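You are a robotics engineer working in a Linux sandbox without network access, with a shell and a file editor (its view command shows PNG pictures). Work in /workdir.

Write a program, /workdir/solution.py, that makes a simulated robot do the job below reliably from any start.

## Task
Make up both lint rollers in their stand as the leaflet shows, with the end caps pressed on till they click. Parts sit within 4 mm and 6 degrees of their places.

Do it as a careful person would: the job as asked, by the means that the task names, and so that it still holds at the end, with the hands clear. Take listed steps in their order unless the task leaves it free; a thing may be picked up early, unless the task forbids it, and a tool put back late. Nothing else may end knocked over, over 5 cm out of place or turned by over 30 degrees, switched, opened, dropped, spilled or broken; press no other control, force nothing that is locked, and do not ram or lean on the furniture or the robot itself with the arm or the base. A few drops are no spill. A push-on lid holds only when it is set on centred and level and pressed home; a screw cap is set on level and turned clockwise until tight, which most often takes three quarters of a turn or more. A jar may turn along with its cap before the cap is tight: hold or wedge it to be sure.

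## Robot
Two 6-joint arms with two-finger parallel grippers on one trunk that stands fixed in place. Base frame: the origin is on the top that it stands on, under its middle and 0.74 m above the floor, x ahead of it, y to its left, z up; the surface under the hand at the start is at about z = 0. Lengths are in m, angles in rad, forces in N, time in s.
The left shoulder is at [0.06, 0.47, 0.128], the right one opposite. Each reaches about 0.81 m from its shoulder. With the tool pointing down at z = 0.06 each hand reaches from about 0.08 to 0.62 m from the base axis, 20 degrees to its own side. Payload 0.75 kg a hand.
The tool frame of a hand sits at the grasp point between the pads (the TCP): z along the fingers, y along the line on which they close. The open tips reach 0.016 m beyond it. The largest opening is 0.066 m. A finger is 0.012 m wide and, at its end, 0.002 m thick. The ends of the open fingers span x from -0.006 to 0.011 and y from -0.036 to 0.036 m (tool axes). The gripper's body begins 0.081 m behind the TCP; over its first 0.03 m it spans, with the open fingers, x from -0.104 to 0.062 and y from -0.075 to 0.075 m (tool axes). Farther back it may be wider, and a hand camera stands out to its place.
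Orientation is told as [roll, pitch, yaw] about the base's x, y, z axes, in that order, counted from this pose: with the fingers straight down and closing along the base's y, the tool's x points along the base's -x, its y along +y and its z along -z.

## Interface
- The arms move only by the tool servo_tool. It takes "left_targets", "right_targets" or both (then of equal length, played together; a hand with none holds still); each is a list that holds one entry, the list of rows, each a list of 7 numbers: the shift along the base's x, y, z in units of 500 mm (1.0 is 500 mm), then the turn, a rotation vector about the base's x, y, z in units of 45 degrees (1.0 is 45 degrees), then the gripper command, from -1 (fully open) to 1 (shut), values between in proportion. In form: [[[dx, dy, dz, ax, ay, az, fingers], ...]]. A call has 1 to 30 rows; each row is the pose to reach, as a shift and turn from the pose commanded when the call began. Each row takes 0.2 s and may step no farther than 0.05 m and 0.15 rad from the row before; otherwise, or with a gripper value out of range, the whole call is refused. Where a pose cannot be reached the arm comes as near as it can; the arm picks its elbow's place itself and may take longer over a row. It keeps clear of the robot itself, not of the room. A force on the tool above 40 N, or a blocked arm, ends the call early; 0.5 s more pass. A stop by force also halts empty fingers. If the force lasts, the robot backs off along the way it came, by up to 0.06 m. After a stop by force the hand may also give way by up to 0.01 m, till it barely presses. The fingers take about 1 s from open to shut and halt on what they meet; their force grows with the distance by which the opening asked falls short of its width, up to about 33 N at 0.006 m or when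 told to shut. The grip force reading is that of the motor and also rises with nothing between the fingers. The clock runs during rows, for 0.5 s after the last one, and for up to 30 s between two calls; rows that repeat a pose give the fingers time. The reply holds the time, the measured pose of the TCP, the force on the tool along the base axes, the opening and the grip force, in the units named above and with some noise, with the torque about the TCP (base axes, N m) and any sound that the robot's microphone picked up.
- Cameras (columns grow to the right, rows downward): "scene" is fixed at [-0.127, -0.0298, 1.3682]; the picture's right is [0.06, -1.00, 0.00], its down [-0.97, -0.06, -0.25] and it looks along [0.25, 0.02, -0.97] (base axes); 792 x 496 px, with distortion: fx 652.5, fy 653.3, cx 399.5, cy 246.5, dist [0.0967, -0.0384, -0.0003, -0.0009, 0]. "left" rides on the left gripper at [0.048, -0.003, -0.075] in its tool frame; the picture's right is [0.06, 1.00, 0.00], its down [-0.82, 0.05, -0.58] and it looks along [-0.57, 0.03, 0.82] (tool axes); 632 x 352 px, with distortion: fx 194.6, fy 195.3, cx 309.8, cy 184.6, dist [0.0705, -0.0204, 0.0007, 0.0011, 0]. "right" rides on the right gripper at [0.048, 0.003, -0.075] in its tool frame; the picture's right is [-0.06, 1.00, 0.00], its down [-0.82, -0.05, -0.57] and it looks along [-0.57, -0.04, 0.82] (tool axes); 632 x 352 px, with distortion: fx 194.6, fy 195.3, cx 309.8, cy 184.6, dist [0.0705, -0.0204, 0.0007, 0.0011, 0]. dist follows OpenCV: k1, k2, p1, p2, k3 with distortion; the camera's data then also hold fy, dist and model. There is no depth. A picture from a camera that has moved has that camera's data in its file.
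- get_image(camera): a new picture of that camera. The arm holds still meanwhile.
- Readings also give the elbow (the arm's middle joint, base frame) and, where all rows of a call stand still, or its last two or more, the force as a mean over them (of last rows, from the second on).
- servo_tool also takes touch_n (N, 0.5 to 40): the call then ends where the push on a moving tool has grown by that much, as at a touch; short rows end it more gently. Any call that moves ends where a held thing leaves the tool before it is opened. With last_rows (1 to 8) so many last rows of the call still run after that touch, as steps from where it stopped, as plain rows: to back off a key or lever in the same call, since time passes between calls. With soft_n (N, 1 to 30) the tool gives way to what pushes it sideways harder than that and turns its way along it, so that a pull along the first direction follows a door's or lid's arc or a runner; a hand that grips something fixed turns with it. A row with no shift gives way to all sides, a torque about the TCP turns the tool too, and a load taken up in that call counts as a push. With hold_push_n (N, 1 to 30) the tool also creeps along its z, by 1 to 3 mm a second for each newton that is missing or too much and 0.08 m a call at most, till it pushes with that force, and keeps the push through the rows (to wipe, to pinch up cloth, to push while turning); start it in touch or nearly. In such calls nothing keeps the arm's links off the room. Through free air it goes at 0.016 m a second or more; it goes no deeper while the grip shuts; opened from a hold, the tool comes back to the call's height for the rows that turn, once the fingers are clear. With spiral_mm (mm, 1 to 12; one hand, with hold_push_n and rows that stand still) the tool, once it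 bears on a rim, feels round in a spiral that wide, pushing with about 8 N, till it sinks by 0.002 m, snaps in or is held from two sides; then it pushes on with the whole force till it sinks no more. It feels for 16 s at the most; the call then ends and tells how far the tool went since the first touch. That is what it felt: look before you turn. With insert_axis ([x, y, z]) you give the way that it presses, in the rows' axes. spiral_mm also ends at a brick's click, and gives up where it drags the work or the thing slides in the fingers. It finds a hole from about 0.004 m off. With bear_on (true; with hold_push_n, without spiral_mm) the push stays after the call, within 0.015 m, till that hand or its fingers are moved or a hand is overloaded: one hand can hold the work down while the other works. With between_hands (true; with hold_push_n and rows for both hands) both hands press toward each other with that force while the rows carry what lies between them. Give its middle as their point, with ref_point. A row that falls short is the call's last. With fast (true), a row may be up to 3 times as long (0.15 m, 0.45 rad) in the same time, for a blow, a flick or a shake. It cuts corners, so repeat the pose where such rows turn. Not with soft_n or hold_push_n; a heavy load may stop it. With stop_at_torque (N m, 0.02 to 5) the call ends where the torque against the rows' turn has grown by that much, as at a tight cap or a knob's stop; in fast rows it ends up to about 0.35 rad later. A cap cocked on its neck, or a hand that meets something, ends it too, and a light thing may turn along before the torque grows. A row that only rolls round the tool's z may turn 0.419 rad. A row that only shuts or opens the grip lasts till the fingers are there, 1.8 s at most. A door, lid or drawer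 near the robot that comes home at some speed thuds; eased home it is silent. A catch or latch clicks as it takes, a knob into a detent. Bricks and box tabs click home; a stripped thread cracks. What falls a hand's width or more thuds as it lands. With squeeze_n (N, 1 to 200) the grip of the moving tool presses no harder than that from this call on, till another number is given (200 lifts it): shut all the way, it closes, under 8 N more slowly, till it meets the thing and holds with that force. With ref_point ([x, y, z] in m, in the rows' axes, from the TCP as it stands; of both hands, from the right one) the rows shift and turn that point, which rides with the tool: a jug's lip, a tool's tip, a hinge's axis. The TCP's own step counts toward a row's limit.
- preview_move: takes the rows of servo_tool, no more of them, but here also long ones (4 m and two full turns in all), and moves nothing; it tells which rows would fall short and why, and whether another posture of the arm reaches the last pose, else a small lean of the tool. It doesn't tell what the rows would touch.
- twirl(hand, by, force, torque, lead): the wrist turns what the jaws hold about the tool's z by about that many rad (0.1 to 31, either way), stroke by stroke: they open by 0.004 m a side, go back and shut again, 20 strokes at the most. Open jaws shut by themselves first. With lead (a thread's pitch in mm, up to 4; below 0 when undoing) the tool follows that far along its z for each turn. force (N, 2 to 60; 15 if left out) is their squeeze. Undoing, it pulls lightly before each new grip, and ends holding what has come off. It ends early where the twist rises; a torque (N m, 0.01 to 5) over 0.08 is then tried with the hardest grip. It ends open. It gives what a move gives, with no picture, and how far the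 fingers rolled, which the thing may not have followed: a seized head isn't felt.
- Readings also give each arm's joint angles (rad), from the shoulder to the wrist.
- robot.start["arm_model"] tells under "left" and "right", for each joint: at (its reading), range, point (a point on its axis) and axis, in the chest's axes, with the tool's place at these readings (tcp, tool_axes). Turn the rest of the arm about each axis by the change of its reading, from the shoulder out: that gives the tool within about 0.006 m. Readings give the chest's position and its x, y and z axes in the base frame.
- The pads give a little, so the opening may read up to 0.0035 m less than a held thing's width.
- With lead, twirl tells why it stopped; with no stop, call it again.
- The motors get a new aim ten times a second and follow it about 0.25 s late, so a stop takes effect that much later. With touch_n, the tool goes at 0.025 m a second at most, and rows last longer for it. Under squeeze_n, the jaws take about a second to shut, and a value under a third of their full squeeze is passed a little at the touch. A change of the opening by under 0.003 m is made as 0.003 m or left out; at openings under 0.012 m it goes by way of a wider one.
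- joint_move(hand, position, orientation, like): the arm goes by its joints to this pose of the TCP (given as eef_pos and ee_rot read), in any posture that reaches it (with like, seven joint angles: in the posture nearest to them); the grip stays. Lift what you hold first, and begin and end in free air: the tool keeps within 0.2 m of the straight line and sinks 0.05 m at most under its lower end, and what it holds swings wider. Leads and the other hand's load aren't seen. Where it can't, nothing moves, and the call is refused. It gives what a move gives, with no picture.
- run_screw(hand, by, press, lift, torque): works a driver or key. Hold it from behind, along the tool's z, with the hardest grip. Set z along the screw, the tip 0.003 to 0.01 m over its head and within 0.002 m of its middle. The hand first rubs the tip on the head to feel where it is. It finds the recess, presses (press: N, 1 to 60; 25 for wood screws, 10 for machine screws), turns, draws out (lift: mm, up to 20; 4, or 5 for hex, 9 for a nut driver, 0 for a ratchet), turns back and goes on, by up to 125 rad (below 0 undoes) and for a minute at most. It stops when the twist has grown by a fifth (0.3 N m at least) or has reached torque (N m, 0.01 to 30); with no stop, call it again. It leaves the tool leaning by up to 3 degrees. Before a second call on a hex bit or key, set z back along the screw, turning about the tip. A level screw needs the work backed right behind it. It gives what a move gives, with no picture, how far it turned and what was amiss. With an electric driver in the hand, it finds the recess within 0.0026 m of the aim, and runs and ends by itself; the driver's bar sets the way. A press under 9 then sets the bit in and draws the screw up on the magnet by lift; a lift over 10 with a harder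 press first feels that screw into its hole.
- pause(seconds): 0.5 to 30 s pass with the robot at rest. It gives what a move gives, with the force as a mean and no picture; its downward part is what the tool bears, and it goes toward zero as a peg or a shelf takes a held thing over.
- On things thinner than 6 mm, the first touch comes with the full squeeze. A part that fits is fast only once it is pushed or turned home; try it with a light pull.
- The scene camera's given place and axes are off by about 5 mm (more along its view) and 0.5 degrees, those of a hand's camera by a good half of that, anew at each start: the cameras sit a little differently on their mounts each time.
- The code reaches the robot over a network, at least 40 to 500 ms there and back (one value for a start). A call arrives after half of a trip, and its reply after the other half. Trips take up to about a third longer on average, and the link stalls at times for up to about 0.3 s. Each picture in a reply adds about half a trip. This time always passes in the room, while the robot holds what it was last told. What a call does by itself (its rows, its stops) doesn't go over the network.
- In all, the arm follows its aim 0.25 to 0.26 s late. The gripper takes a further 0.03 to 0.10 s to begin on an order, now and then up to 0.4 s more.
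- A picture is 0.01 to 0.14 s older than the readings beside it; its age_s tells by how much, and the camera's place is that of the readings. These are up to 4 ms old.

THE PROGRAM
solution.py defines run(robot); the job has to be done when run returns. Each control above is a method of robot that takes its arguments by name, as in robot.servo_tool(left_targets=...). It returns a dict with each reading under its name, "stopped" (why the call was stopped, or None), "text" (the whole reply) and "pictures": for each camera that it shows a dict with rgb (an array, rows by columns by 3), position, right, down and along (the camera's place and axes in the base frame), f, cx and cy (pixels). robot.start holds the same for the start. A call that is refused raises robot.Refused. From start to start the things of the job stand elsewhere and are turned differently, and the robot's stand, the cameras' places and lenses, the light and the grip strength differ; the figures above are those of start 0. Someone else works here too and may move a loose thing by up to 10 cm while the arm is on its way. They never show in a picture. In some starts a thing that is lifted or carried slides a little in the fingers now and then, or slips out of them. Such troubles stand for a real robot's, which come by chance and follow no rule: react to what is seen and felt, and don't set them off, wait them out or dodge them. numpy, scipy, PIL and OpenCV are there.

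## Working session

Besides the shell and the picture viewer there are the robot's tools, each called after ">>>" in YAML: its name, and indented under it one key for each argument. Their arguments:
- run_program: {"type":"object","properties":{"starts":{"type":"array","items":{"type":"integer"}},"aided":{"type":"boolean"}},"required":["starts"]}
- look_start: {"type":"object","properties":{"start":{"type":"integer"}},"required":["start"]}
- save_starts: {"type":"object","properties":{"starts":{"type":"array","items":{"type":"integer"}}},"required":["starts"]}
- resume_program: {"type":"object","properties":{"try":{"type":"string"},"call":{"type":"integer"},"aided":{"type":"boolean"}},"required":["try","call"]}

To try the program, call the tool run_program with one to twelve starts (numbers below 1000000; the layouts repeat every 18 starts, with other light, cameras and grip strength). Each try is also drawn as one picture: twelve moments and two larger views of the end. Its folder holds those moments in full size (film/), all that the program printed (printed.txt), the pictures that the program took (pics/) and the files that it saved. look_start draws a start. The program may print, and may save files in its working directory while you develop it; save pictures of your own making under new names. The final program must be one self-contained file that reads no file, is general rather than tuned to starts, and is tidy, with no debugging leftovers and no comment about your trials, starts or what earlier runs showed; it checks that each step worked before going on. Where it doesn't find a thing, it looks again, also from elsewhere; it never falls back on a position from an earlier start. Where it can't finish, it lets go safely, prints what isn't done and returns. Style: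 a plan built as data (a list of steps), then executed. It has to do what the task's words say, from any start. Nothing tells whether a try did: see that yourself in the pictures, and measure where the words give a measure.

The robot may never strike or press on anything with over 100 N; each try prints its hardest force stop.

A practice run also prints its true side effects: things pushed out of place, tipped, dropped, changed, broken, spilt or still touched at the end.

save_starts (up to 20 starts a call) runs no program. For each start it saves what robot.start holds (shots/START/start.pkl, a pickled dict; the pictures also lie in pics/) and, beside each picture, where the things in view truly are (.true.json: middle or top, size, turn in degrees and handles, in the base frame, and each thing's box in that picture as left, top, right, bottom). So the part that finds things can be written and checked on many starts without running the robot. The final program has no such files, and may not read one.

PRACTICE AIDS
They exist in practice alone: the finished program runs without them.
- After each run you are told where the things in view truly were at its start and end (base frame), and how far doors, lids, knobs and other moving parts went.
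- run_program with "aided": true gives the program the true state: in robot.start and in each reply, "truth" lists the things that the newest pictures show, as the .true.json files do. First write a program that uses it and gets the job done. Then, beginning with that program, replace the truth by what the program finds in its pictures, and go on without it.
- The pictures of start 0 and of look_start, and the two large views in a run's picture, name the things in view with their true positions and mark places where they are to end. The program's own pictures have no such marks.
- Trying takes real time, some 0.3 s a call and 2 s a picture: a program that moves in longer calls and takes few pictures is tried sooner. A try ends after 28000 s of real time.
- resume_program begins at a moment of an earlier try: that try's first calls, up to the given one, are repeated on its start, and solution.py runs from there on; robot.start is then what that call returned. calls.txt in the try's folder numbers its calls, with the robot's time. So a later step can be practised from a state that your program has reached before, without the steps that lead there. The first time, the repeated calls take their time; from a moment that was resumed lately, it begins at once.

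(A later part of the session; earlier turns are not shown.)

```bash
cd /workdir && ls && cat build.py && cat parts/10_geometry.py parts/20_shapes.py
```

```text
build.py
parts
pics
reg.pkl
reg2.pkl
runs
shots
solution.py
src
start0
t1.py
t2.py
t3.py
t4.py
t5.py
t6.py
t7.py
t8.py
truth.py
import glob,sys
def text(upto='99'):
    return '\n\n'.join(open(f).read() for f in sorted(glob.glob('/workdir/parts/*.py')) if f.split('/')[-1][:2]<=upto)
if __name__=='__main__':
    open('/workdir/src/core.py','w').write(text())
import cv2
import numpy as np
from scipy import ndimage
from scipy.spatial.transform import Rotation

# ---------------------------------------------------------------------------------------------
# Rigid geometry
# ---------------------------------------------------------------------------------------------

X, Y, Z = np.eye(3)
MM = 0.001
DEG = np.pi / 180


def unit(v):
    v = np.asarray(v, float)
    return v / np.maximum(np.linalg.norm(v, axis=-1, keepdims=True), 1e-12)


def length(v):
    return np.linalg.norm(v, axis=-1)


def flat(v):
    """The level part of a vector."""
    return np.asarray(v) * [1.0, 1.0, 0.0]


def rot(turn):
    return cv2.Rodrigues(np.asarray(turn, float))[0]


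def turn_of(R):
    return Rotation.from_matrix(R).as_rotvec()


def swing(a, b):
    """The shortest turn that takes direction a to direction b."""
    axis = np.cross(a, b)
    return unit(axis) * np.arctan2(length(axis), np.dot(a, b))


def pose(R=np.eye(3), p=np.zeros(3)):
    T = np.eye(4)
    T[:3, :3], T[:3, 3] = R, p
    return T


def inv(T):
    return pose(T[:3, :3].T, -T[:3, :3].T @ T[:3, 3])


def apply(T, points):
    return np.asarray(points) @ T[:3, :3].T + T[:3, 3]


def shifted(T, shift):
    return pose(T[:3, :3], T[:3, 3] + shift)


def turned(T, turn, pivot):
    R = rot(turn)
    return pose(R, pivot - R @ pivot) @ T


def axis_pose(foot, axis):
    """A frame at foot whose z runs along axis."""
    return pose(rot(swing(Z, unit(axis))), foot)


def into_span(enter, leave, start, step, low, high):
    """Narrows the stretch of each ray start + t * step to where it lies between low and high."""
    step = np.where(np.abs(step) < 1e-12, 1e-12, step)
    a, b = (low - start) / step, (high - start) / step
    return np.maximum(enter, np.minimum(a, b)), np.minimum(leave, np.maximum(a, b))


def behind_box(eye, points, low, high):
    enter, leave = 0.0, 1.0
    for k in range(3):
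        enter, leave = into_span(enter, leave, eye[k], points[:, k] - eye[k], low[k], high[k])
    return leave > enter


def behind_cylinders(eye, points, cylinders):
    """Which points are hidden from eye by any of the cylinders (z0, z1, radius) round the z axis."""
    z0, z1, radius = np.asarray(cylinders).T[:, :, None]
    ray = points - eye
    a = np.maximum(ray[:, 0] ** 2 + ray[:, 1] ** 2, 1e-14)
    middle = -(ray[:, :2] @ eye[:2]) / a
    half = np.sqrt(np.maximum(middle ** 2 - (eye[:2] @ eye[:2] - radius ** 2) / a, 0))
    enter, leave = into_span(np.maximum(middle - half, 0), np.minimum(middle + half, 1), eye[2], ray[:, 2], z0, z1)
    return (leave > enter).any(0)


def behind_balls(eye, points, centres, radii):
    ray = points - eye
    reach = length(ray)[:, None]
    along = (ray / reach) @ (centres - eye).T
    nearest = np.clip(along, 0, reach)
    return (((centres - eye) ** 2).sum(1) - 2 * nearest * along + nearest ** 2 < radii ** 2).any(1)
# ---------------------------------------------------------------------------------------------
# Shapes: the edges that each thing shows to a camera, and what it hides
# ---------------------------------------------------------------------------------------------

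# What tells the two sides of an edge apart; it is greater on the inner side.
ANY, BRIGHT, DARK, RED, NOT_RED, BLUE, WOOD = range(7)


def edge_rows(points, along, outward, cue):
    """Edge samples as rows of: point, direction of the edge, direction away from the thing, cue."""
    rows = np.empty((len(points), 10))
    rows[:, 0:3], rows[:, 3:6], rows[:, 6:9], rows[:, 9] = points, along, outward, cue
    return rows


def line_edge(a, b, outward, cue, spacing):
    a, b = np.asarray(a, float), np.asarray(b, float)
    count = max(2, int(length(b - a) / spacing))
    return edge_rows(a + (b - a) * ((np.arange(count) + 0.5) / count)[:, None], unit(b - a), outward, cue)


def spokes(count):
    angle = (np.arange(count) + 0.5) * 2 * np.pi / count
    return np.column_stack([np.cos(angle), np.sin(angle), 0 * angle])


def round_about(radial):
    return radial[:, [1, 0, 2]] * [-1, 1, 0]


def rectangle_edges(half_x, half_y, z, cue, spacing):
    corners = [(half_x, half_y, z), (-half_x, half_y, z), (-half_x, -half_y, z), (half_x, -half_y, z)]
    return [line_edge(corners[k], corners[(k + 1) % 4], out, cue, spacing) for k, out in enumerate((Y, -X, -Y, X))]


class Lathe:
    """A round part: its outline as (height, radius) in mm, the corners that show as rims, its bore."""

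    def __init__(self, outline, rims, cue, bore=0.0, rings=(), clear=False):
        self.outline = np.array(outline, float) * MM
        self.rims, self.cue, self.bore, self.rings, self.clear = rims, cue, bore * MM, rings, clear
        self.height, self.radius = self.outline.max(0)
        self.bands = [(a, b) for a, b in zip(self.outline, self.outline[1:]) if b[0] - a[0] > 1.4 * MM]
        self.cores = [(a[0] + 0.1 * MM, b[0] - 0.1 * MM, min(a[1], b[1]) - 0.3 * MM) for a, b in self.bands]

    def radius_at(self, z):
        return np.interp(z, *self.outline.T)

    def edges(self, eye, focal):
        rows = [self.flank(eye, focal, a, b) for a, b in self.bands]
        rows += [self.rim(eye, focal, k) for k in self.rims]
        for z, facing in ((0, eye[2] < 0), (self.height, eye[2] > self.height)):
            if facing and abs(unit(eye - Z * z)[2]) > 0.3:
                for radius, cue in self.rings:
                    radial = spokes(self.samples(eye, focal, z, 2 * np.pi * radius * MM))
                    rows.append(edge_rows(radial * radius * MM + Z * z, round_about(radial), radial, cue))
        return np.vstack(rows)

    @staticmethod
    def samples(eye, focal, z, extent, least=10):
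        return int(np.clip(extent * focal / length(eye - Z * z) / 3, least, 70))

    def flank(self, eye, focal, a, b):
        """Where the line of sight grazes the band between outline corners a and b."""
        middle = (a[0] + b[0]) / 2
        count = self.samples(eye, focal, middle, (b[0] - a[0]) * length(unit(eye - Z * middle)[:2]), 1)
        z, radius = np.tile(a + (b - a) * ((np.arange(count) + 0.5) / count)[:, None], (2, 1)).T
        slope = (b[1] - a[1]) / (b[0] - a[0])
        graze = (radius + slope * (eye[2] - z)) / max(length(eye[:2]), 1e-9)
        angle = np.arctan2(eye[1], eye[0]) + np.repeat([1, -1], count) * np.arccos(np.clip(graze, -1, 1))
        radial = np.column_stack([np.cos(angle), np.sin(angle), 0 * angle])
        points = radial * radius[:, None] + Z * z[:, None]
        return edge_rows(points, unit(radial * slope + Z), radial, self.cue)[np.abs(graze) < 0.95]

    def rim(self, eye, focal, k):
        """Outline corner k all round; it has the part's cue where it is seen against the background."""
        closed = np.vstack([[0, 0], self.outline, [self.height, 0]])
        z, radius = closed[k + 1]
        radial = spokes(self.samples(eye, focal, z, 2 * np.pi * radius))
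        points = radial * radius + Z * z
        normals = [unit(radial * dz - Z * dr) for dz, dr in np.diff(closed[k:k + 3], axis=0)]
        below, above = (((eye - points) * normal).sum(1) > 0 for normal in normals)
        cue = np.where(below != above, self.cue, ANY)
        rows = edge_rows(points, round_about(radial), unit(normals[0] + normals[1]), cue)
        return rows if self.clear else rows[below | above]

    def hides(self, eye, points):
        return np.zeros(len(points), bool) if self.clear else behind_cylinders(eye, points, self.cores)


class Board:
    """The felt board with its wooden frame; its frame of reference lies on the table."""
    half, height = np.array([0.140, 0.350]), 0.008
    felt = half - 0.0055

    def __init__(self):
        self.rows = np.vstack(rectangle_edges(*self.felt, self.height, WOOD, 0.008))
        self.rows[:, 6:9] *= -1

    def edges(self, eye, focal):
        return self.rows

    def hides(self, eye, points):
        return behind_box(eye, points, [*-self.half, -1], [*self.half, self.height - 0.5 * MM])


class Stand:
    """The block with its two holes (sideways place, radius), each named as it is labelled."""
    half, height = np.array([0.042, 0.085]), 0.046
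    holes = {"HOME": (0.043, 0.0110), "TRAVEL": (-0.045, 0.0090)}

    def __init__(self):
        rows = rectangle_edges(*self.half, self.height, ANY, 0.004)
        for y, radius in self.holes.values():
            radial = spokes(32)
            rows.append(edge_rows(radial * radius + [0, y, self.height], round_about(radial), radial, DARK))
        for corner in self.half * [(1, 1), (1, -1), (-1, 1), (-1, -1)]:
            rows.append(line_edge([*corner, 0.012], [*corner, self.height], unit([*np.sign(corner), 0]), ANY, 0.005))
        self.rows = np.vstack(rows)

    def edges(self, eye, focal):
        rows = self.rows.copy()
        beyond = rows[:, :3] + unit(rows[:, :3] - eye) * 0.01
        rows[(rows[:, 9] == ANY) & ~self.hides(eye, beyond), 9] = NOT_RED
        return rows

    def hides(self, eye, points):
        inner = self.half - 0.3 * MM
        return behind_box(eye, points, [*-inner, 0], [*inner, self.height - 0.3 * MM])


SHAPES = {
    "board": Board(),
    "stand": Stand(),
    "pink handle": Lathe([(0, 7), (1, 8), (40, 8), (58, 9.5), (66, 9.4), (77, 8), (79, 9), (79, 17.5), (82, 17.5),
                          (82, 11), (146, 11), (147, 10), (147, 3.5), (154, 3.5), (155, 2.5)],
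                         rims=(1, 7, 8, 10, 14), cue=RED),
    "white handle": Lathe([(0, 9), (1, 10), (48, 10), (72, 12), (84, 12), (104, 10), (107, 26), (109, 26), (109, 21),
                           (113, 21), (113, 4), (223, 4), (224, 3)], rims=(1, 6, 7, 9, 12), cue=BRIGHT),
    "short roll": Lathe([(0, 16), (64, 16)], rims=(0, 1), cue=BRIGHT, bore=12, rings=[(13, DARK)]),
    "long roll": Lathe([(0, 19.5), (100, 19.5)], rims=(0, 1), cue=BRIGHT, bore=16, rings=[(17, DARK)]),
    "spool": Lathe([(0, 15), (102, 15)], rims=(0, 1), cue=BLUE, bore=5, rings=[(5, DARK)]),
    "pink cap": Lathe([(0, 16.5), (15, 16.5), (16, 15)], rims=(0, 1), cue=RED, bore=4),
    "white cap": Lathe([(0, 19.5), (15, 19.5), (16, 18)], rims=(0, 1), cue=BRIGHT, bore=4),
    "cover": Lathe([(0, 25), (130, 25)], rims=(0, 1), cue=ANY, bore=23, clear=True),
}
```

```bash
cd /workdir && cat parts/30_fit.py
```

```text
# ---------------------------------------------------------------------------------------------
# Fitting the shapes' edges to pictures
# ---------------------------------------------------------------------------------------------

STEP = 0.5          # px between the samples across an edge
EDGE_NOISE = 1.2    # px; neighbouring samples err together, so this is more than their scatter
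random = np.random.default_rng(0)


class Frame:
    """A pose, in the world or riding on another frame."""

    def __init__(self, T, parent=None):
        self.T, self.parent = T, parent

    @property
    def world(self):
        return self.parent.world @ self.T if self.parent else self.T

    def rides_on(self, other):
        return self is other or (self.parent is not None and self.parent.rides_on(other))

    def attach(self, parent):
        self.T, self.parent = (inv(parent.world) if parent else np.eye(4)) @ self.world, parent


class Thing(Frame):
    def __init__(self, name, T, parent=None, shape=None):
        super().__init__(T, parent)
        self.name, self.shape = name, shape or SHAPES[name]

    def at(self, height):
        return apply(self.world, Z * height)

    @property
    def axis(self):
        return self.world[:3, 2]

    @property
    def middle(self):
        return self.at(self.shape.height / 2)

    def hides(self, eye, points):
        back = inv(self.world)
        return self.shape.hides(apply(back, eye), apply(back, points))


def camera_pose(picture):
    axes = np.column_stack([picture["right"], picture["down"], picture["along"]])
    return pose(rot(turn_of(axes)), picture["position"])


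class View(Frame):
    """A picture with its lens, its camera's pose and what of the robot stands in its way."""

    def __init__(self, picture):
        super().__init__(camera_pose(picture))
        self.rgb = cv2.GaussianBlur(picture["rgb"].astype(np.float32), (0, 0), 0.6)
        self.focal = np.array([picture["f"], picture.get("fy", picture["f"])])
        self.centre = np.array([picture["cx"], picture["cy"]])
        self.dist = np.array(picture.get("dist", np.zeros(5)), float)
        self.size = np.array(self.rgb.shape[1::-1])
        self.free = np.ones(self.rgb.shape[:2], bool)
        self.robot_balls = None

    @property
    def eye(self):
        return self.world[:3, 3]

    def project(self, points):
        """Pixels of world points; those far outside the field of view land far outside the picture."""
        local = apply(inv(self.world), points)
        depth = np.maximum(local[..., 2], 1e-4)
        x, y = local[..., 0] / depth, local[..., 1] / depth
        k1, k2, p1, p2 = self.dist[:4]
        r2 = np.minimum(x * x + y * y, 1.1 * ((self.size / 2 / self.focal) ** 2).sum())
        gain = 1 + k1 * r2 + k2 * r2 * r2 + 2 * np.clip(p1 * y + p2 * x, -0.02, 0.02)
        return np.stack([x * gain + p2 * r2, y * gain + p1 * r2], -1) * self.focal + self.centre

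    def rays(self, pixels):
        plane = ((np.asarray(pixels, float) - self.centre) / self.focal).reshape(-1, 1, 2)
        plane = cv2.undistortPoints(plane, np.eye(3), self.dist).reshape(-1, 2)
        return unit(np.column_stack([plane, np.ones(len(plane))]) @ self.world[:3, :3].T)

    def shows(self, points, things=()):
        """Which points lie in the picture, with neither the robot nor any of the things before them."""
        pixels = self.project(points)
        seen = ((pixels > 3) & (pixels < self.size - 4)).all(-1)
        column, row = np.rint(pixels[seen]).astype(int).T
        seen[seen] = self.free[row, column]
        if self.robot_balls is not None:
            seen[seen] = ~behind_balls(self.eye, points[seen], *self.robot_balls)
        for thing in things:
            seen[seen] = ~thing.hides(self.eye, points[seen])
        return seen

    def sample(self, pixels, image=None):
        pixels = pixels.astype(np.float32)
        image = self.rgb if image is None else image
        return cv2.remap(image, pixels[..., 0], pixels[..., 1], cv2.INTER_LINEAR, borderMode=cv2.BORDER_REPLICATE)


class Loose:
    """How far a fit may move a frame: spreads of shift and turn, in axes of its parent, about a pivot of its own."""

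    def __init__(self, frame, shift, turn, pivot=np.zeros(3), axes=np.eye(3)):
        self.frame, self.start, self.pivot = frame, frame.T, np.asarray(pivot, float)
        spread = np.concatenate([np.broadcast_to(shift, 3), np.broadcast_to(turn, 3)])
        self.basis = (np.kron(np.eye(2), axes) * spread)[:, spread > 0]

    def set(self, x):
        move = self.basis @ x
        self.frame.T = shifted(turned(self.start, move[3:], apply(self.start, self.pivot)), move[:3])

    def slopes(self, points, pull):
        """How pull . point changes with each parameter, for points that ride on the frame."""
        R = self.frame.parent.world[:3, :3] if self.frame.parent else np.eye(3)
        arm = points - apply(self.frame.world, self.pivot)
        return np.hstack([pull @ R, np.cross(arm, pull) @ R]) @ self.basis


class Outline:
    """The edges of one thing that one view shows, and how the picture runs across them."""

    def __init__(self, view, thing, others):
        self.view, self.thing = view, thing
        T = thing.world
        rows = thing.shape.edges(apply(inv(T), view.eye), view.focal[0])
        rows = rows[view.shows(apply(T, rows[:, :3]), {thing, *others})]
        self.local, self.cue = rows[:, :3], rows[:, 9].astype(int)
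        points = apply(T, self.local)
        self.pixels = view.project(points)
        slope = (view.project(points[:, None] + 1e-5 * np.eye(3)) - self.pixels[:, None]) / 1e-5
        along, outward = (np.einsum("nk,nkj->nj", rows[:, k:k + 3] @ T[:3, :3].T, slope) for k in (3, 6))
        across = unit(along[:, ::-1] * [1, -1])
        self.across = across * np.where((across * outward).sum(1) < 0, -1, 1)[:, None]
        self.pull = np.einsum("nkj,nj->nk", slope, self.across)

    def slopes(self, loose):
        points = apply(self.thing.world, self.local)
        return np.hstack([each.slopes(points, self.pull)
                          * (int(self.thing.rides_on(each.frame)) - int(self.view.rides_on(each.frame)))
                          for each in loose])

    def moved(self):
        return ((self.view.project(apply(self.thing.world, self.local)) - self.pixels) * self.across).sum(1)

    def scan(self, reach):
        """Offsets across the edges; there the steepness of the picture, and how like each edge it is (0 to 1)."""
        offsets = np.arange(-reach - 2, reach + 2 + STEP / 2, STEP)
        pixels = self.pixels[:, None] + self.across[:, None] * offsets[:, None]
        aside = (self.across[:, ::-1] * [1.2, -1.2])[:, None]
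        colour = sum(self.view.sample(pixels + k * aside) for k in (-1, 0, 1)) / 3
        steep = length(colour[:, 5:-3] - colour[:, 3:-5]) / np.sqrt(3)
        shade = np.log(colour + 12)
        red, green, blue = np.moveaxis(shade[:, :-8] - shade[:, 8:], -1, 0)
        light, warm = (red + green + blue) / 3, red - green
        tells = np.stack([0 * light + 0.03, light / 2, -light / 2, warm + 0.3 * np.maximum(light, 0),
                          red * -1 + blue, blue - red, green - blue])
        right_way = 1 / (1 + np.exp(-np.clip(tells[self.cue, np.arange(len(self.cue))] / 0.03 - 0.5, -20, 20)))
        contrast = steep / (colour[:, 4:-4].mean(-1) + 40)
        likeness = contrast ** 2 / (contrast ** 2 + 0.02 ** 2) * (0.25 + 0.75 * right_way)
        return offsets[4:-4], steep, likeness

    def match(self, reach):
        """For each sample, how far off the best edge within reach lies and how good it is."""
        offsets, steep, likeness = self.scan(np.ceil(reach) + 1)
        before, here, after = steep[:, :-2], steep[:, 1:-1], steep[:, 2:]
        peaks = ((here >= before) & (here > after)) * likeness[:, 1:-1]
        best = (peaks * np.sqrt(here) * np.exp(-(offsets[1:-1] / reach) ** 2)).argmax(1)
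        before, here, after, good = (a[np.arange(len(best)), best] for a in (before, here, after, peaks))
        between = np.clip((after - before) / np.maximum(4 * here - 2 * before - 2 * after, 1e-6), -0.5, 0.5)
        return offsets[1:-1][best] + STEP * between, good


class Fit:
    """Moves the loose frames till the things' edges lie on the edges in the views."""

    def __init__(self, views, things, loose, others=()):
        self.views, self.things, self.loose, self.others = views, things, loose, [*things, *others]
        self.cuts = np.cumsum([each.basis.shape[1] for each in loose])
        self.x = np.zeros(self.cuts[-1])
        self.covariance = np.eye(len(self.x))

    def set(self, x):
        self.x = x
        for each, part in zip(self.loose, np.split(x, self.cuts[:-1])):
            each.set(part)

    def outlines(self):
        found = (Outline(view, thing, self.others) for view in self.views for thing in self.things)
        return [outline for outline in found if len(outline.local)]

    def search(self, rounds=(1.0, 0.3)):
        """Tries many poses at once, each round in a narrower share of the allowed spread."""
        for share in rounds:
            outlines = self.outlines()
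            if not outlines:
                break
            slopes = np.vstack([outline.slopes(self.loose) for outline in outlines]).astype(np.float32)
            reach = int(np.clip(3 * share * np.percentile(length(slopes), 80), 4, 45))
            likeness = []
            for outline in outlines:
                _, steep, like = outline.scan(reach)
                likeness.append(like * (steep / (ndimage.maximum_filter1d(steep, 7) + 1e-6)) ** 4)
            chosen = random.permutation(len(slopes))[:350]
            self.set(self.x + self.anneal(slopes[chosen] / STEP, np.vstack(likeness)[chosen], share))
        return self

    def anneal(self, slopes, likeness, share):
        middle, last = likeness.shape[1] // 2, likeness.shape[1] - 1
        rows = np.arange(len(slopes)) * likeness.shape[1]
        elite, scatter = np.zeros((1, len(self.x))), share * np.eye(len(self.x))
        for width in np.geomspace(max(middle / 8, 1.5), 1.0, 7):
            table = ndimage.gaussian_filter1d(ndimage.maximum_filter1d(likeness, 2 * int(width) + 1), width)
            table[:, [0, last]] = table.mean()
            tries = elite[random.integers(len(elite), size=900)] + random.normal(size=(900, len(self.x))) @ scatter.T
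            tries[:len(elite)] = elite
            places = np.clip(tries.astype(np.float32) @ slopes.T + (middle + 0.5), 0, last).astype(np.int32)
            score = table.ravel()[places + rows].mean(1) - 0.006 * ((self.x + tries) ** 2).sum(1)
            elite = tries[np.argsort(-score)[:40]]
            scatter = 0.6 * np.linalg.cholesky(np.atleast_2d(np.cov(elite.T)) + 1e-6 * np.eye(len(self.x)))
        return elite[0]

    def refine(self, reaches=(3.0, 2.0, 1.5)):
        """Robust least squares on the nearest edges."""
        for reach in reaches:
            outlines = self.outlines()
            if not outlines:
                break
            wanted, good = np.hstack([outline.match(reach) for outline in outlines])
            slopes = np.vstack([outline.slopes(self.loose) for outline in outlines])
            step = np.zeros(len(self.x))
            for scale in np.geomspace(reach, max(reach / 4, 0.45), 6):
                weight = good / (1 + ((wanted - slopes @ step) / scale) ** 2) ** 2 / EDGE_NOISE ** 2
                self.covariance = np.linalg.inv(slopes.T * weight @ slopes + np.eye(len(step)))
                step = self.covariance @ (slopes.T * weight @ wanted - self.x)
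            self.set(self.x + step)
        return self

    def doubt(self, which=0):
        """Covariance of the shift and turn of one loose frame."""
        span = slice(self.cuts[which - 1] if which else 0, self.cuts[which])
        return self.loose[which].basis @ self.covariance[span, span] @ self.loose[which].basis.T


def support(views, thing, others=()):
    """The share of a thing's expected edges that the views bear out, and how many samples that rests on."""
    outlines = [Outline(view, thing, others) for view in views]
    matches = [outline.match(1.5) for outline in outlines if len(outline.local)]
    if not matches:
        return 0.0, 0
    offset, good = np.hstack(matches)
    return float(np.mean(good * np.exp(-(offset / 1.2) ** 2))), len(good)
```

```bash
cd /workdir && cat src/kin.py src/simple.py src/harness.py src/viz.py src/shapefit.py truth.py; cat solution.py
```

```text
import numpy as np, cv2
from scipy.spatial.transform import Rotation as Rot
X, Y, Z = np.eye(3)
SIDE = {"left": 1.0, "right": -1.0}
UPPER, UPPER_SKEW, FORE, WRIST = np.hypot(0.3, 0.05955), np.arctan2(0.05955, 0.3), 0.3, 0.1997
FINGERS_DOWN = np.diag([-1.0, 1.0, -1.0])
LINK_TO_TOOL = np.array([[0, 0, 1.0], [0, 1, 0], [-1, 0, 0]])
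LOW = np.array([-3.054, -1.815, 0.035, -3.054, -1.833, -3.054])
HIGH = np.array([3.054, 1.222, 3.107, 3.054, 2.199, 3.054])
def unit(v): 
    v=np.asarray(v,float); return v/np.linalg.norm(v,axis=-1,keepdims=True)
def rot(v): return cv2.Rodrigues(np.asarray(v,float))[0]
def rotvec(R): return Rot.from_matrix(R).as_rotvec()
def pose(R,p):
    T=np.eye(4); T[:3,:3]=R; T[:3,3]=p; return T
def inv(T): return pose(T[:3,:3].T,-T[:3,:3].T@T[:3,3])
def shoulder(h): return np.array([0.06,0.47*SIDE[h],0.128])
def fk(h,q):
    Rw=rot(Z*q[0]); Rf=Rw@rot(Y*(q[1]+q[2]-np.pi/2))
    w=shoulder(h)+Rw@rot(Y*q[1])@[0.05955,0,0.3]+Rf[:,0]*FORE
    R=Rf@rot(X*q[3])@rot(Y*q[4])@rot(X*q[5])@LINK_TO_TOOL
    return pose(R,w+R[:,2]*WRIST)
def ik(h,T,near=None):
    w=T[:3,3]-T[:3,2]*WRIST-shoulder(h)
    d=np.linalg.norm(w); c=(d*d-UPPER**2-FORE**2)/(2*UPPER*FORE)
    if abs(c)>1: return None
    bend=np.arccos(c); q0=np.arctan2(w[1],w[0])
    q1=np.arctan2(np.hypot(w[0],w[1]),w[2])-np.arctan2(FORE*np.sin(bend),UPPER+FORE*c)-UPPER_SKEW
    q2=bend+UPPER_SKEW
    M=(rot(Z*q0)@rot(Y*(q1+q2-np.pi/2))).T@T[:3,:3]@LINK_TO_TOOL.T
    out=[]
    for s in (1,-1):
        out.append(np.array([q0,q1,q2,np.arctan2(s*M[1,0],-s*M[2,0]),s*np.arccos(np.clip(M[0,0],-1,1)),np.arctan2(s*M[0,1],s*M[0,2])]))
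    if near is None: near=np.zeros(6)
    return min(out,key=lambda q:np.abs(q-near)[3:].sum())
def read_q(r,h):
    a=r[h+'_joint angles']; s=-SIDE[h]
    return np.array([s*a[0],a[1],a[3],s*a[4],a[5],s*a[6]])
def like(h,q):
    s=-SIDE[h]; return [float(v) for v in (s*q[0],q[1],0,q[2],s*q[3],q[4],s*q[5])]
def read_T(r,h): return pose(Rot.from_euler('xyz',r[h+'_ee_rot']).as_matrix()@FINGERS_DOWN,r[h+'_eef_pos'])
def rpy(R): return [float(v) for v in Rot.from_matrix(R@FINGERS_DOWN).as_euler('xyz')]
def toolR(yaw,pitch,roll=0): return rot(Z*yaw)@rot(Y*pitch)@rot(X*roll)@LINK_TO_TOOL
def camT(p): return pose(np.column_stack([p['right'],p['down'],p['along']]),p['position'])
def project(p,P,T=None):
    T=camT(p) if T is None else T
    c=(np.asarray(P,float)-T[:3,3])@T[:3,:3]; x=c[...,0]/c[...,2]; y=c[...,1]/c[...,2]
    k1,k2,p1,p2,_=p['dist']; r=x*x+y*y; g=1+k1*r+k2*r*r
    return np.stack([p['f']*(x*g+2*p1*x*y+p2*(r+2*x*x))+p['cx'],p['fy']*(y*g+p1*(r+2*y*y)+2*p2*x*y)+p['cy']],-1)
def onz(p,uv,z=0,T=None):
    T=camT(p) if T is None else T
    K=np.array([[p['f'],0,p['cx']],[0,p['fy'],p['cy']],[0,0,1]])
    n=cv2.undistortPoints(np.array(uv,float).reshape(-1,1,2),K,np.array(p['dist'])).reshape(-1,2)
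    d=np.c_[n,np.ones(len(n))]@T[:3,:3].T
    return T[:3,3]+d*((z-T[2,3])/d[:,2:])
from kin import *
class Arms:
    def __init__(s,robot):
        s.robot=robot; s.r=robot.start; s.grip={h:-1.0 for h in SIDE}
        s.q={}
        for h in SIDE:
            T=read_T(s.r,h); T[:3,:3]=FINGERS_DOWN; T[2,3]+=0.01
            s.r=robot.joint_move(hand=h,position=T[:3,3].tolist(),orientation=rpy(T[:3,:3]))
            s.q[h]=ik(h,T)
    def go(s,step=0.12,kw={},**goal):
        n=1
        for h,q in goal.items():
            while True:
                Ts=[fk(h,s.q[h]+(q-s.q[h])*k/n) for k in range(n+1)]
                if all(np.linalg.norm(a[:3,3]-b[:3,3])<step/4 and np.linalg.norm(rotvec(a[:3,:3]@b[:3,:3].T))<step for a,b in zip(Ts,Ts[1:])) and np.abs(q-s.q[h]).max()/n<step*1.3: break
                n+=1
        q0=dict(s.q)
        for i in range(0,n,30):
            args={}
            for h,q in goal.items():
                T0=fk(h,s.q[h]); rows=[]
                for k in range(i+1,min(n,i+30)+1):
                    s.q[h]=q0[h]+(q-q0[h])*k/n; T=fk(h,s.q[h])
                    rows.append([*((T[:3,3]-T0[:3,3])/0.5).tolist(),*(rotvec(T[:3,:3]@T0[:3,:3].T)/(np.pi/4)).tolist(),s.grip[h]])
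                args[h+'_targets']=[rows]
            s.r=s.robot.servo_tool(**args,**kw)
            s.robot.note(qc=dict(s.q))
            if s.r['stopped']: print('STOP',s.r['stopped']); break
        return s.r
import pickle, numpy as np, cv2
class Rec:
    """records calls + replies; pictures are kept as png bytes"""
    def __init__(s,robot):
        s.r=robot; s.Refused=robot.Refused; s.start=robot.start; s.f=open('log.pkl','wb'); s.n=0; s.put('start',{},robot.start)
    def put(s,name,kw,r):
        r=dict(r); r['pictures']={c:{**p,'rgb':cv2.imencode('.png',p['rgb'])[1]} for c,p in r.get('pictures',{}).items()}
        pickle.dump((name,kw,r),s.f); s.f.flush()
    def note(s,**kw): s.put('note',kw,{})
    def __getattr__(s,name):
        def call(**kw):
            r=getattr(s.r,name)(**kw); s.n+=1; s.put(name,kw,r); return r
        return call
def load(run):
    out=[]
    with open(f'/workdir/runs/{run}/log.pkl','rb') as f:
        while True:
            try: e=pickle.load(f)
            except EOFError: return out
            for p in e[2]['pictures'].values(): p['rgb']=cv2.imdecode(p['rgb'],1)
            out.append(e)
import numpy as np, cv2
def sheet(ims,name,cols=3,scale=1.0,labels=None,gamma=1.0):
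    ims=[cv2.resize(np.ascontiguousarray(i),None,fx=scale,fy=scale,interpolation=cv2.INTER_AREA if scale<1 else cv2.INTER_CUBIC) for i in ims]
    h=max(i.shape[0] for i in ims); w=max(i.shape[1] for i in ims); rows=-(-len(ims)//cols)
    W=np.zeros((h*rows,w*cols,3),np.uint8)
    for k,i in enumerate(ims):
        if i.ndim==2: i=np.dstack([i]*3)
        i=(255*(i/255)**gamma).astype(np.uint8)
        cv2.putText(i,str(labels[k] if labels else k),(3,14),0,0.5,(255,255,0),1)
        W[k//cols*h:k//cols*h+i.shape[0],k%cols*w:k%cols*w+i.shape[1]]=i
    cv2.imwrite(f'/workdir/pics/{name}.png',W[...,::-1])
def overlay(view,things,others=(),s=2,crop=None,C=None):
    if C is None: import core as C
    im=cv2.resize(np.clip(view.rgb,0,255).astype(np.uint8),None,fx=s,fy=s,interpolation=cv2.INTER_CUBIC)
    for t in things:
        o=C.Outline(view,t,[*things,*others])
        if not len(o.local): continue
        off,good=o.match(1.5)
        for u,d,g in zip(o.pixels,off,good):
            q=g*np.exp(-(d/1.2)**2)
            cv2.circle(im,tuple(np.rint(((u+.5)*s-.5)*16).astype(int)),14,(0,255,0) if q>.4 else (255,200,0) if q>.15 else (255,0,0),-1,cv2.LINE_AA,4)
    if crop is not None:
        c=(view.project(crop[0])*s).astype(int); r=crop[1]*s
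        im=cv2.copyMakeBorder(im,r,r,r,r,cv2.BORDER_CONSTANT); c=np.clip(c,0,view.size*s); im=im[c[1]:c[1]+2*r,c[0]:c[0]+2*r]
    return im
from core import *
def true_thing(x):
    names={'pink roller handle':'pink handle','white roller handle':'white handle','short sticky roll':'short roll','long sticky roll':'long roll','blue spool':'spool','clear roller cover':'cover','pink end cap':'pink cap','white end cap':'white cap','roller stand':'stand','red felt board':'board'}
    if x['name'] not in names: return None
    n=names[x['name']]; c=np.array(x['centre'])
    if n=='board': return Thing(n,pose(rot(Z*(x['yaw']+90)*DEG),flat(c)))
    if n=='stand': return Thing(n,pose(rot(Z*(x['yaw']+90)*DEG),c-Z*.023))
    ax=Z if x['tilt']<45 else rot(Z*(x['yaw']+90)*DEG)@X
    return Thing(n,axis_pose(c-ax*SHAPES[n].height/2,ax))
def rls(A,b,w):
    x=np.zeros(A.shape[1])
    for s in (2,1,.7,.5,.5):
        ww=w/(1+((b-A@x)/s)**2)**2; H=A.T*ww@A+np.eye(len(x))/(.003**2); x=np.linalg.solve(H,A.T*ww@b)
    return x*1000,np.sqrt(np.diag(np.linalg.inv(H)))*1000
def report(name,pairs):
    R=[]
    for v,t,others in pairs:
        o=Outline(v,t,others)
        if len(o.local): R.append(np.column_stack([o.local,o.pull@t.world[:3,:3],*o.match(2.0)]))
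    if not R: return
    R=np.vstack(R); P,G,d,w=R[:,:3],R[:,3:6],R[:,6],R[:,7]; sh=SHAPES[name]; print(name)
    if name in('board','stand'):
        hx,hy=sh.felt if name=='board' else sh.half
        for k,h in ((0,hx),(1,hy)):
            for s in (1,-1):
                m=np.isclose(P[:,k],s*h)&np.isclose(P[:,2],sh.height); print('  side',k,s,*rls(np.c_[G[m,k]*s,G[m,2]],d[m],w[m]))
        if name=='stand':
            for n,(y,r) in sh.holes.items():
                m=length(P[:,:2]-[0,y])<.015; rad=unit(flat(P[m]-[0,y,0])); print('  ',n,*rls(np.c_[G[m,:2],(G[m]*rad).sum(1)],d[m],w[m]))
        return
    r=length(P[:,:2]); gr=(G*unit(flat(P))).sum(1); used=np.zeros(len(P),bool)
    for z0,r0 in [sh.outline[k] for k in sh.rims]+[(z,a*MM) for a,_ in sh.rings for z in (0,sh.height)]:
        m=np.isclose(P[:,2],z0)&np.isclose(r,r0); used|=m
        if m.sum()>5: print('  rim z=%.1f r=%.1f'%(z0*1000,r0*1000),'dz,dr',*rls(np.c_[G[m,2],gr[m]],d[m],w[m]),m.sum())
    for a,b in sh.bands:
        out=[]
        zs=np.linspace(a[0],b[0],max(2,int((b[0]-a[0])/.012)+2))
        for z0,z1 in zip(zs,zs[1:]):
            m=~used&(P[:,2]>z0)&(P[:,2]<z1)
            if m.sum()>3: out.append('%.0f:%.2f'%(P[m,2].mean()*1000,r[m].mean()*1000+rls(gr[m,None],d[m],w[m])[0][0]))
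        print('  flank',*out)
import json,pickle,glob
def truth(i):
    out={}
    for c in ('scene','left','right'):
        t=json.load(open(f'/workdir/shots/{i}/pics/000_{c}.true.json'))
        for x in t['things']:
            out.setdefault(x['name'],x)
    return out
def start(i): return pickle.load(open(f'/workdir/shots/{i}/start.pkl','rb'))
import sys; sys.path.insert(0,'/workdir/src')
from simple import *
from harness import Rec
D=np.radians
np.set_printoptions(precision=1,suppress=True,linewidth=170,sign=' ')
def run(robot):
    robot=Rec(robot); A=Arms(robot); rng=np.random.default_rng(0); out=open('out.txt','w')
    def Q(h,p,yaw,pitch,roll=0):
        q=ik(h,pose(toolR(D(yaw),D(pitch),D(roll)),p),A.q[h]); assert q is not None and (q>LOW).all() and (q<HIGH).all(),(h,p,q); return q
    def show(tag,h='right'):
        q=ik(h,read_T(A.r,h),A.q[h]); print(tag.ljust(6),(A.q[h]-g)*1000,(q-A.q[h])*1000,A.r[h+'_ft_force'],file=out,flush=True)
    A.go(left=Q('left',(.28,.2,.2),-20,110),right=Q('right',(.28,-.2,.2),20,110))
    for gr in (-1,-.5,0,.5,1):
        A.grip={h:gr for h in SIDE}; A.go(**A.q); A.go(**A.q); print(gr,A.r['left_opening'],A.r['right_opening'],A.r['left_finger_force'])
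        for h in SIDE: robot.get_image(camera=h)
    A.grip={h:-1 for h in SIDE}
    g=Q('right',(.3,-.08,.2),60,55); A.go(right=g); show('go')
    for k in range(4): A.r=robot.pause(seconds=.5*2**k); show('pause')
    for sg in (1,-1):
        for k in range(9):
            A.go(right=A.q['right']+sg*np.array([4,8,6,4,4,4])*.001); show('step')
        A.r=robot.pause(seconds=2); show('pause')
    for sg in (1,-1,1,-1):
        A.go(step=.02,right=g+sg*.06); show('slow');  A.r=robot.pause(seconds=1); show('pause')
    A.go(right=Q('right',(.28,-.1,.25),60,55))
    A.go(left=Q('left',(.28,.12,.30),-90,50))
    for yaw in (0,90,180):
        A.go(right=Q('right',(.28,-.12,.17),yaw,90)); robot.get_image(camera='left'); robot.get_image(camera='scene')
```

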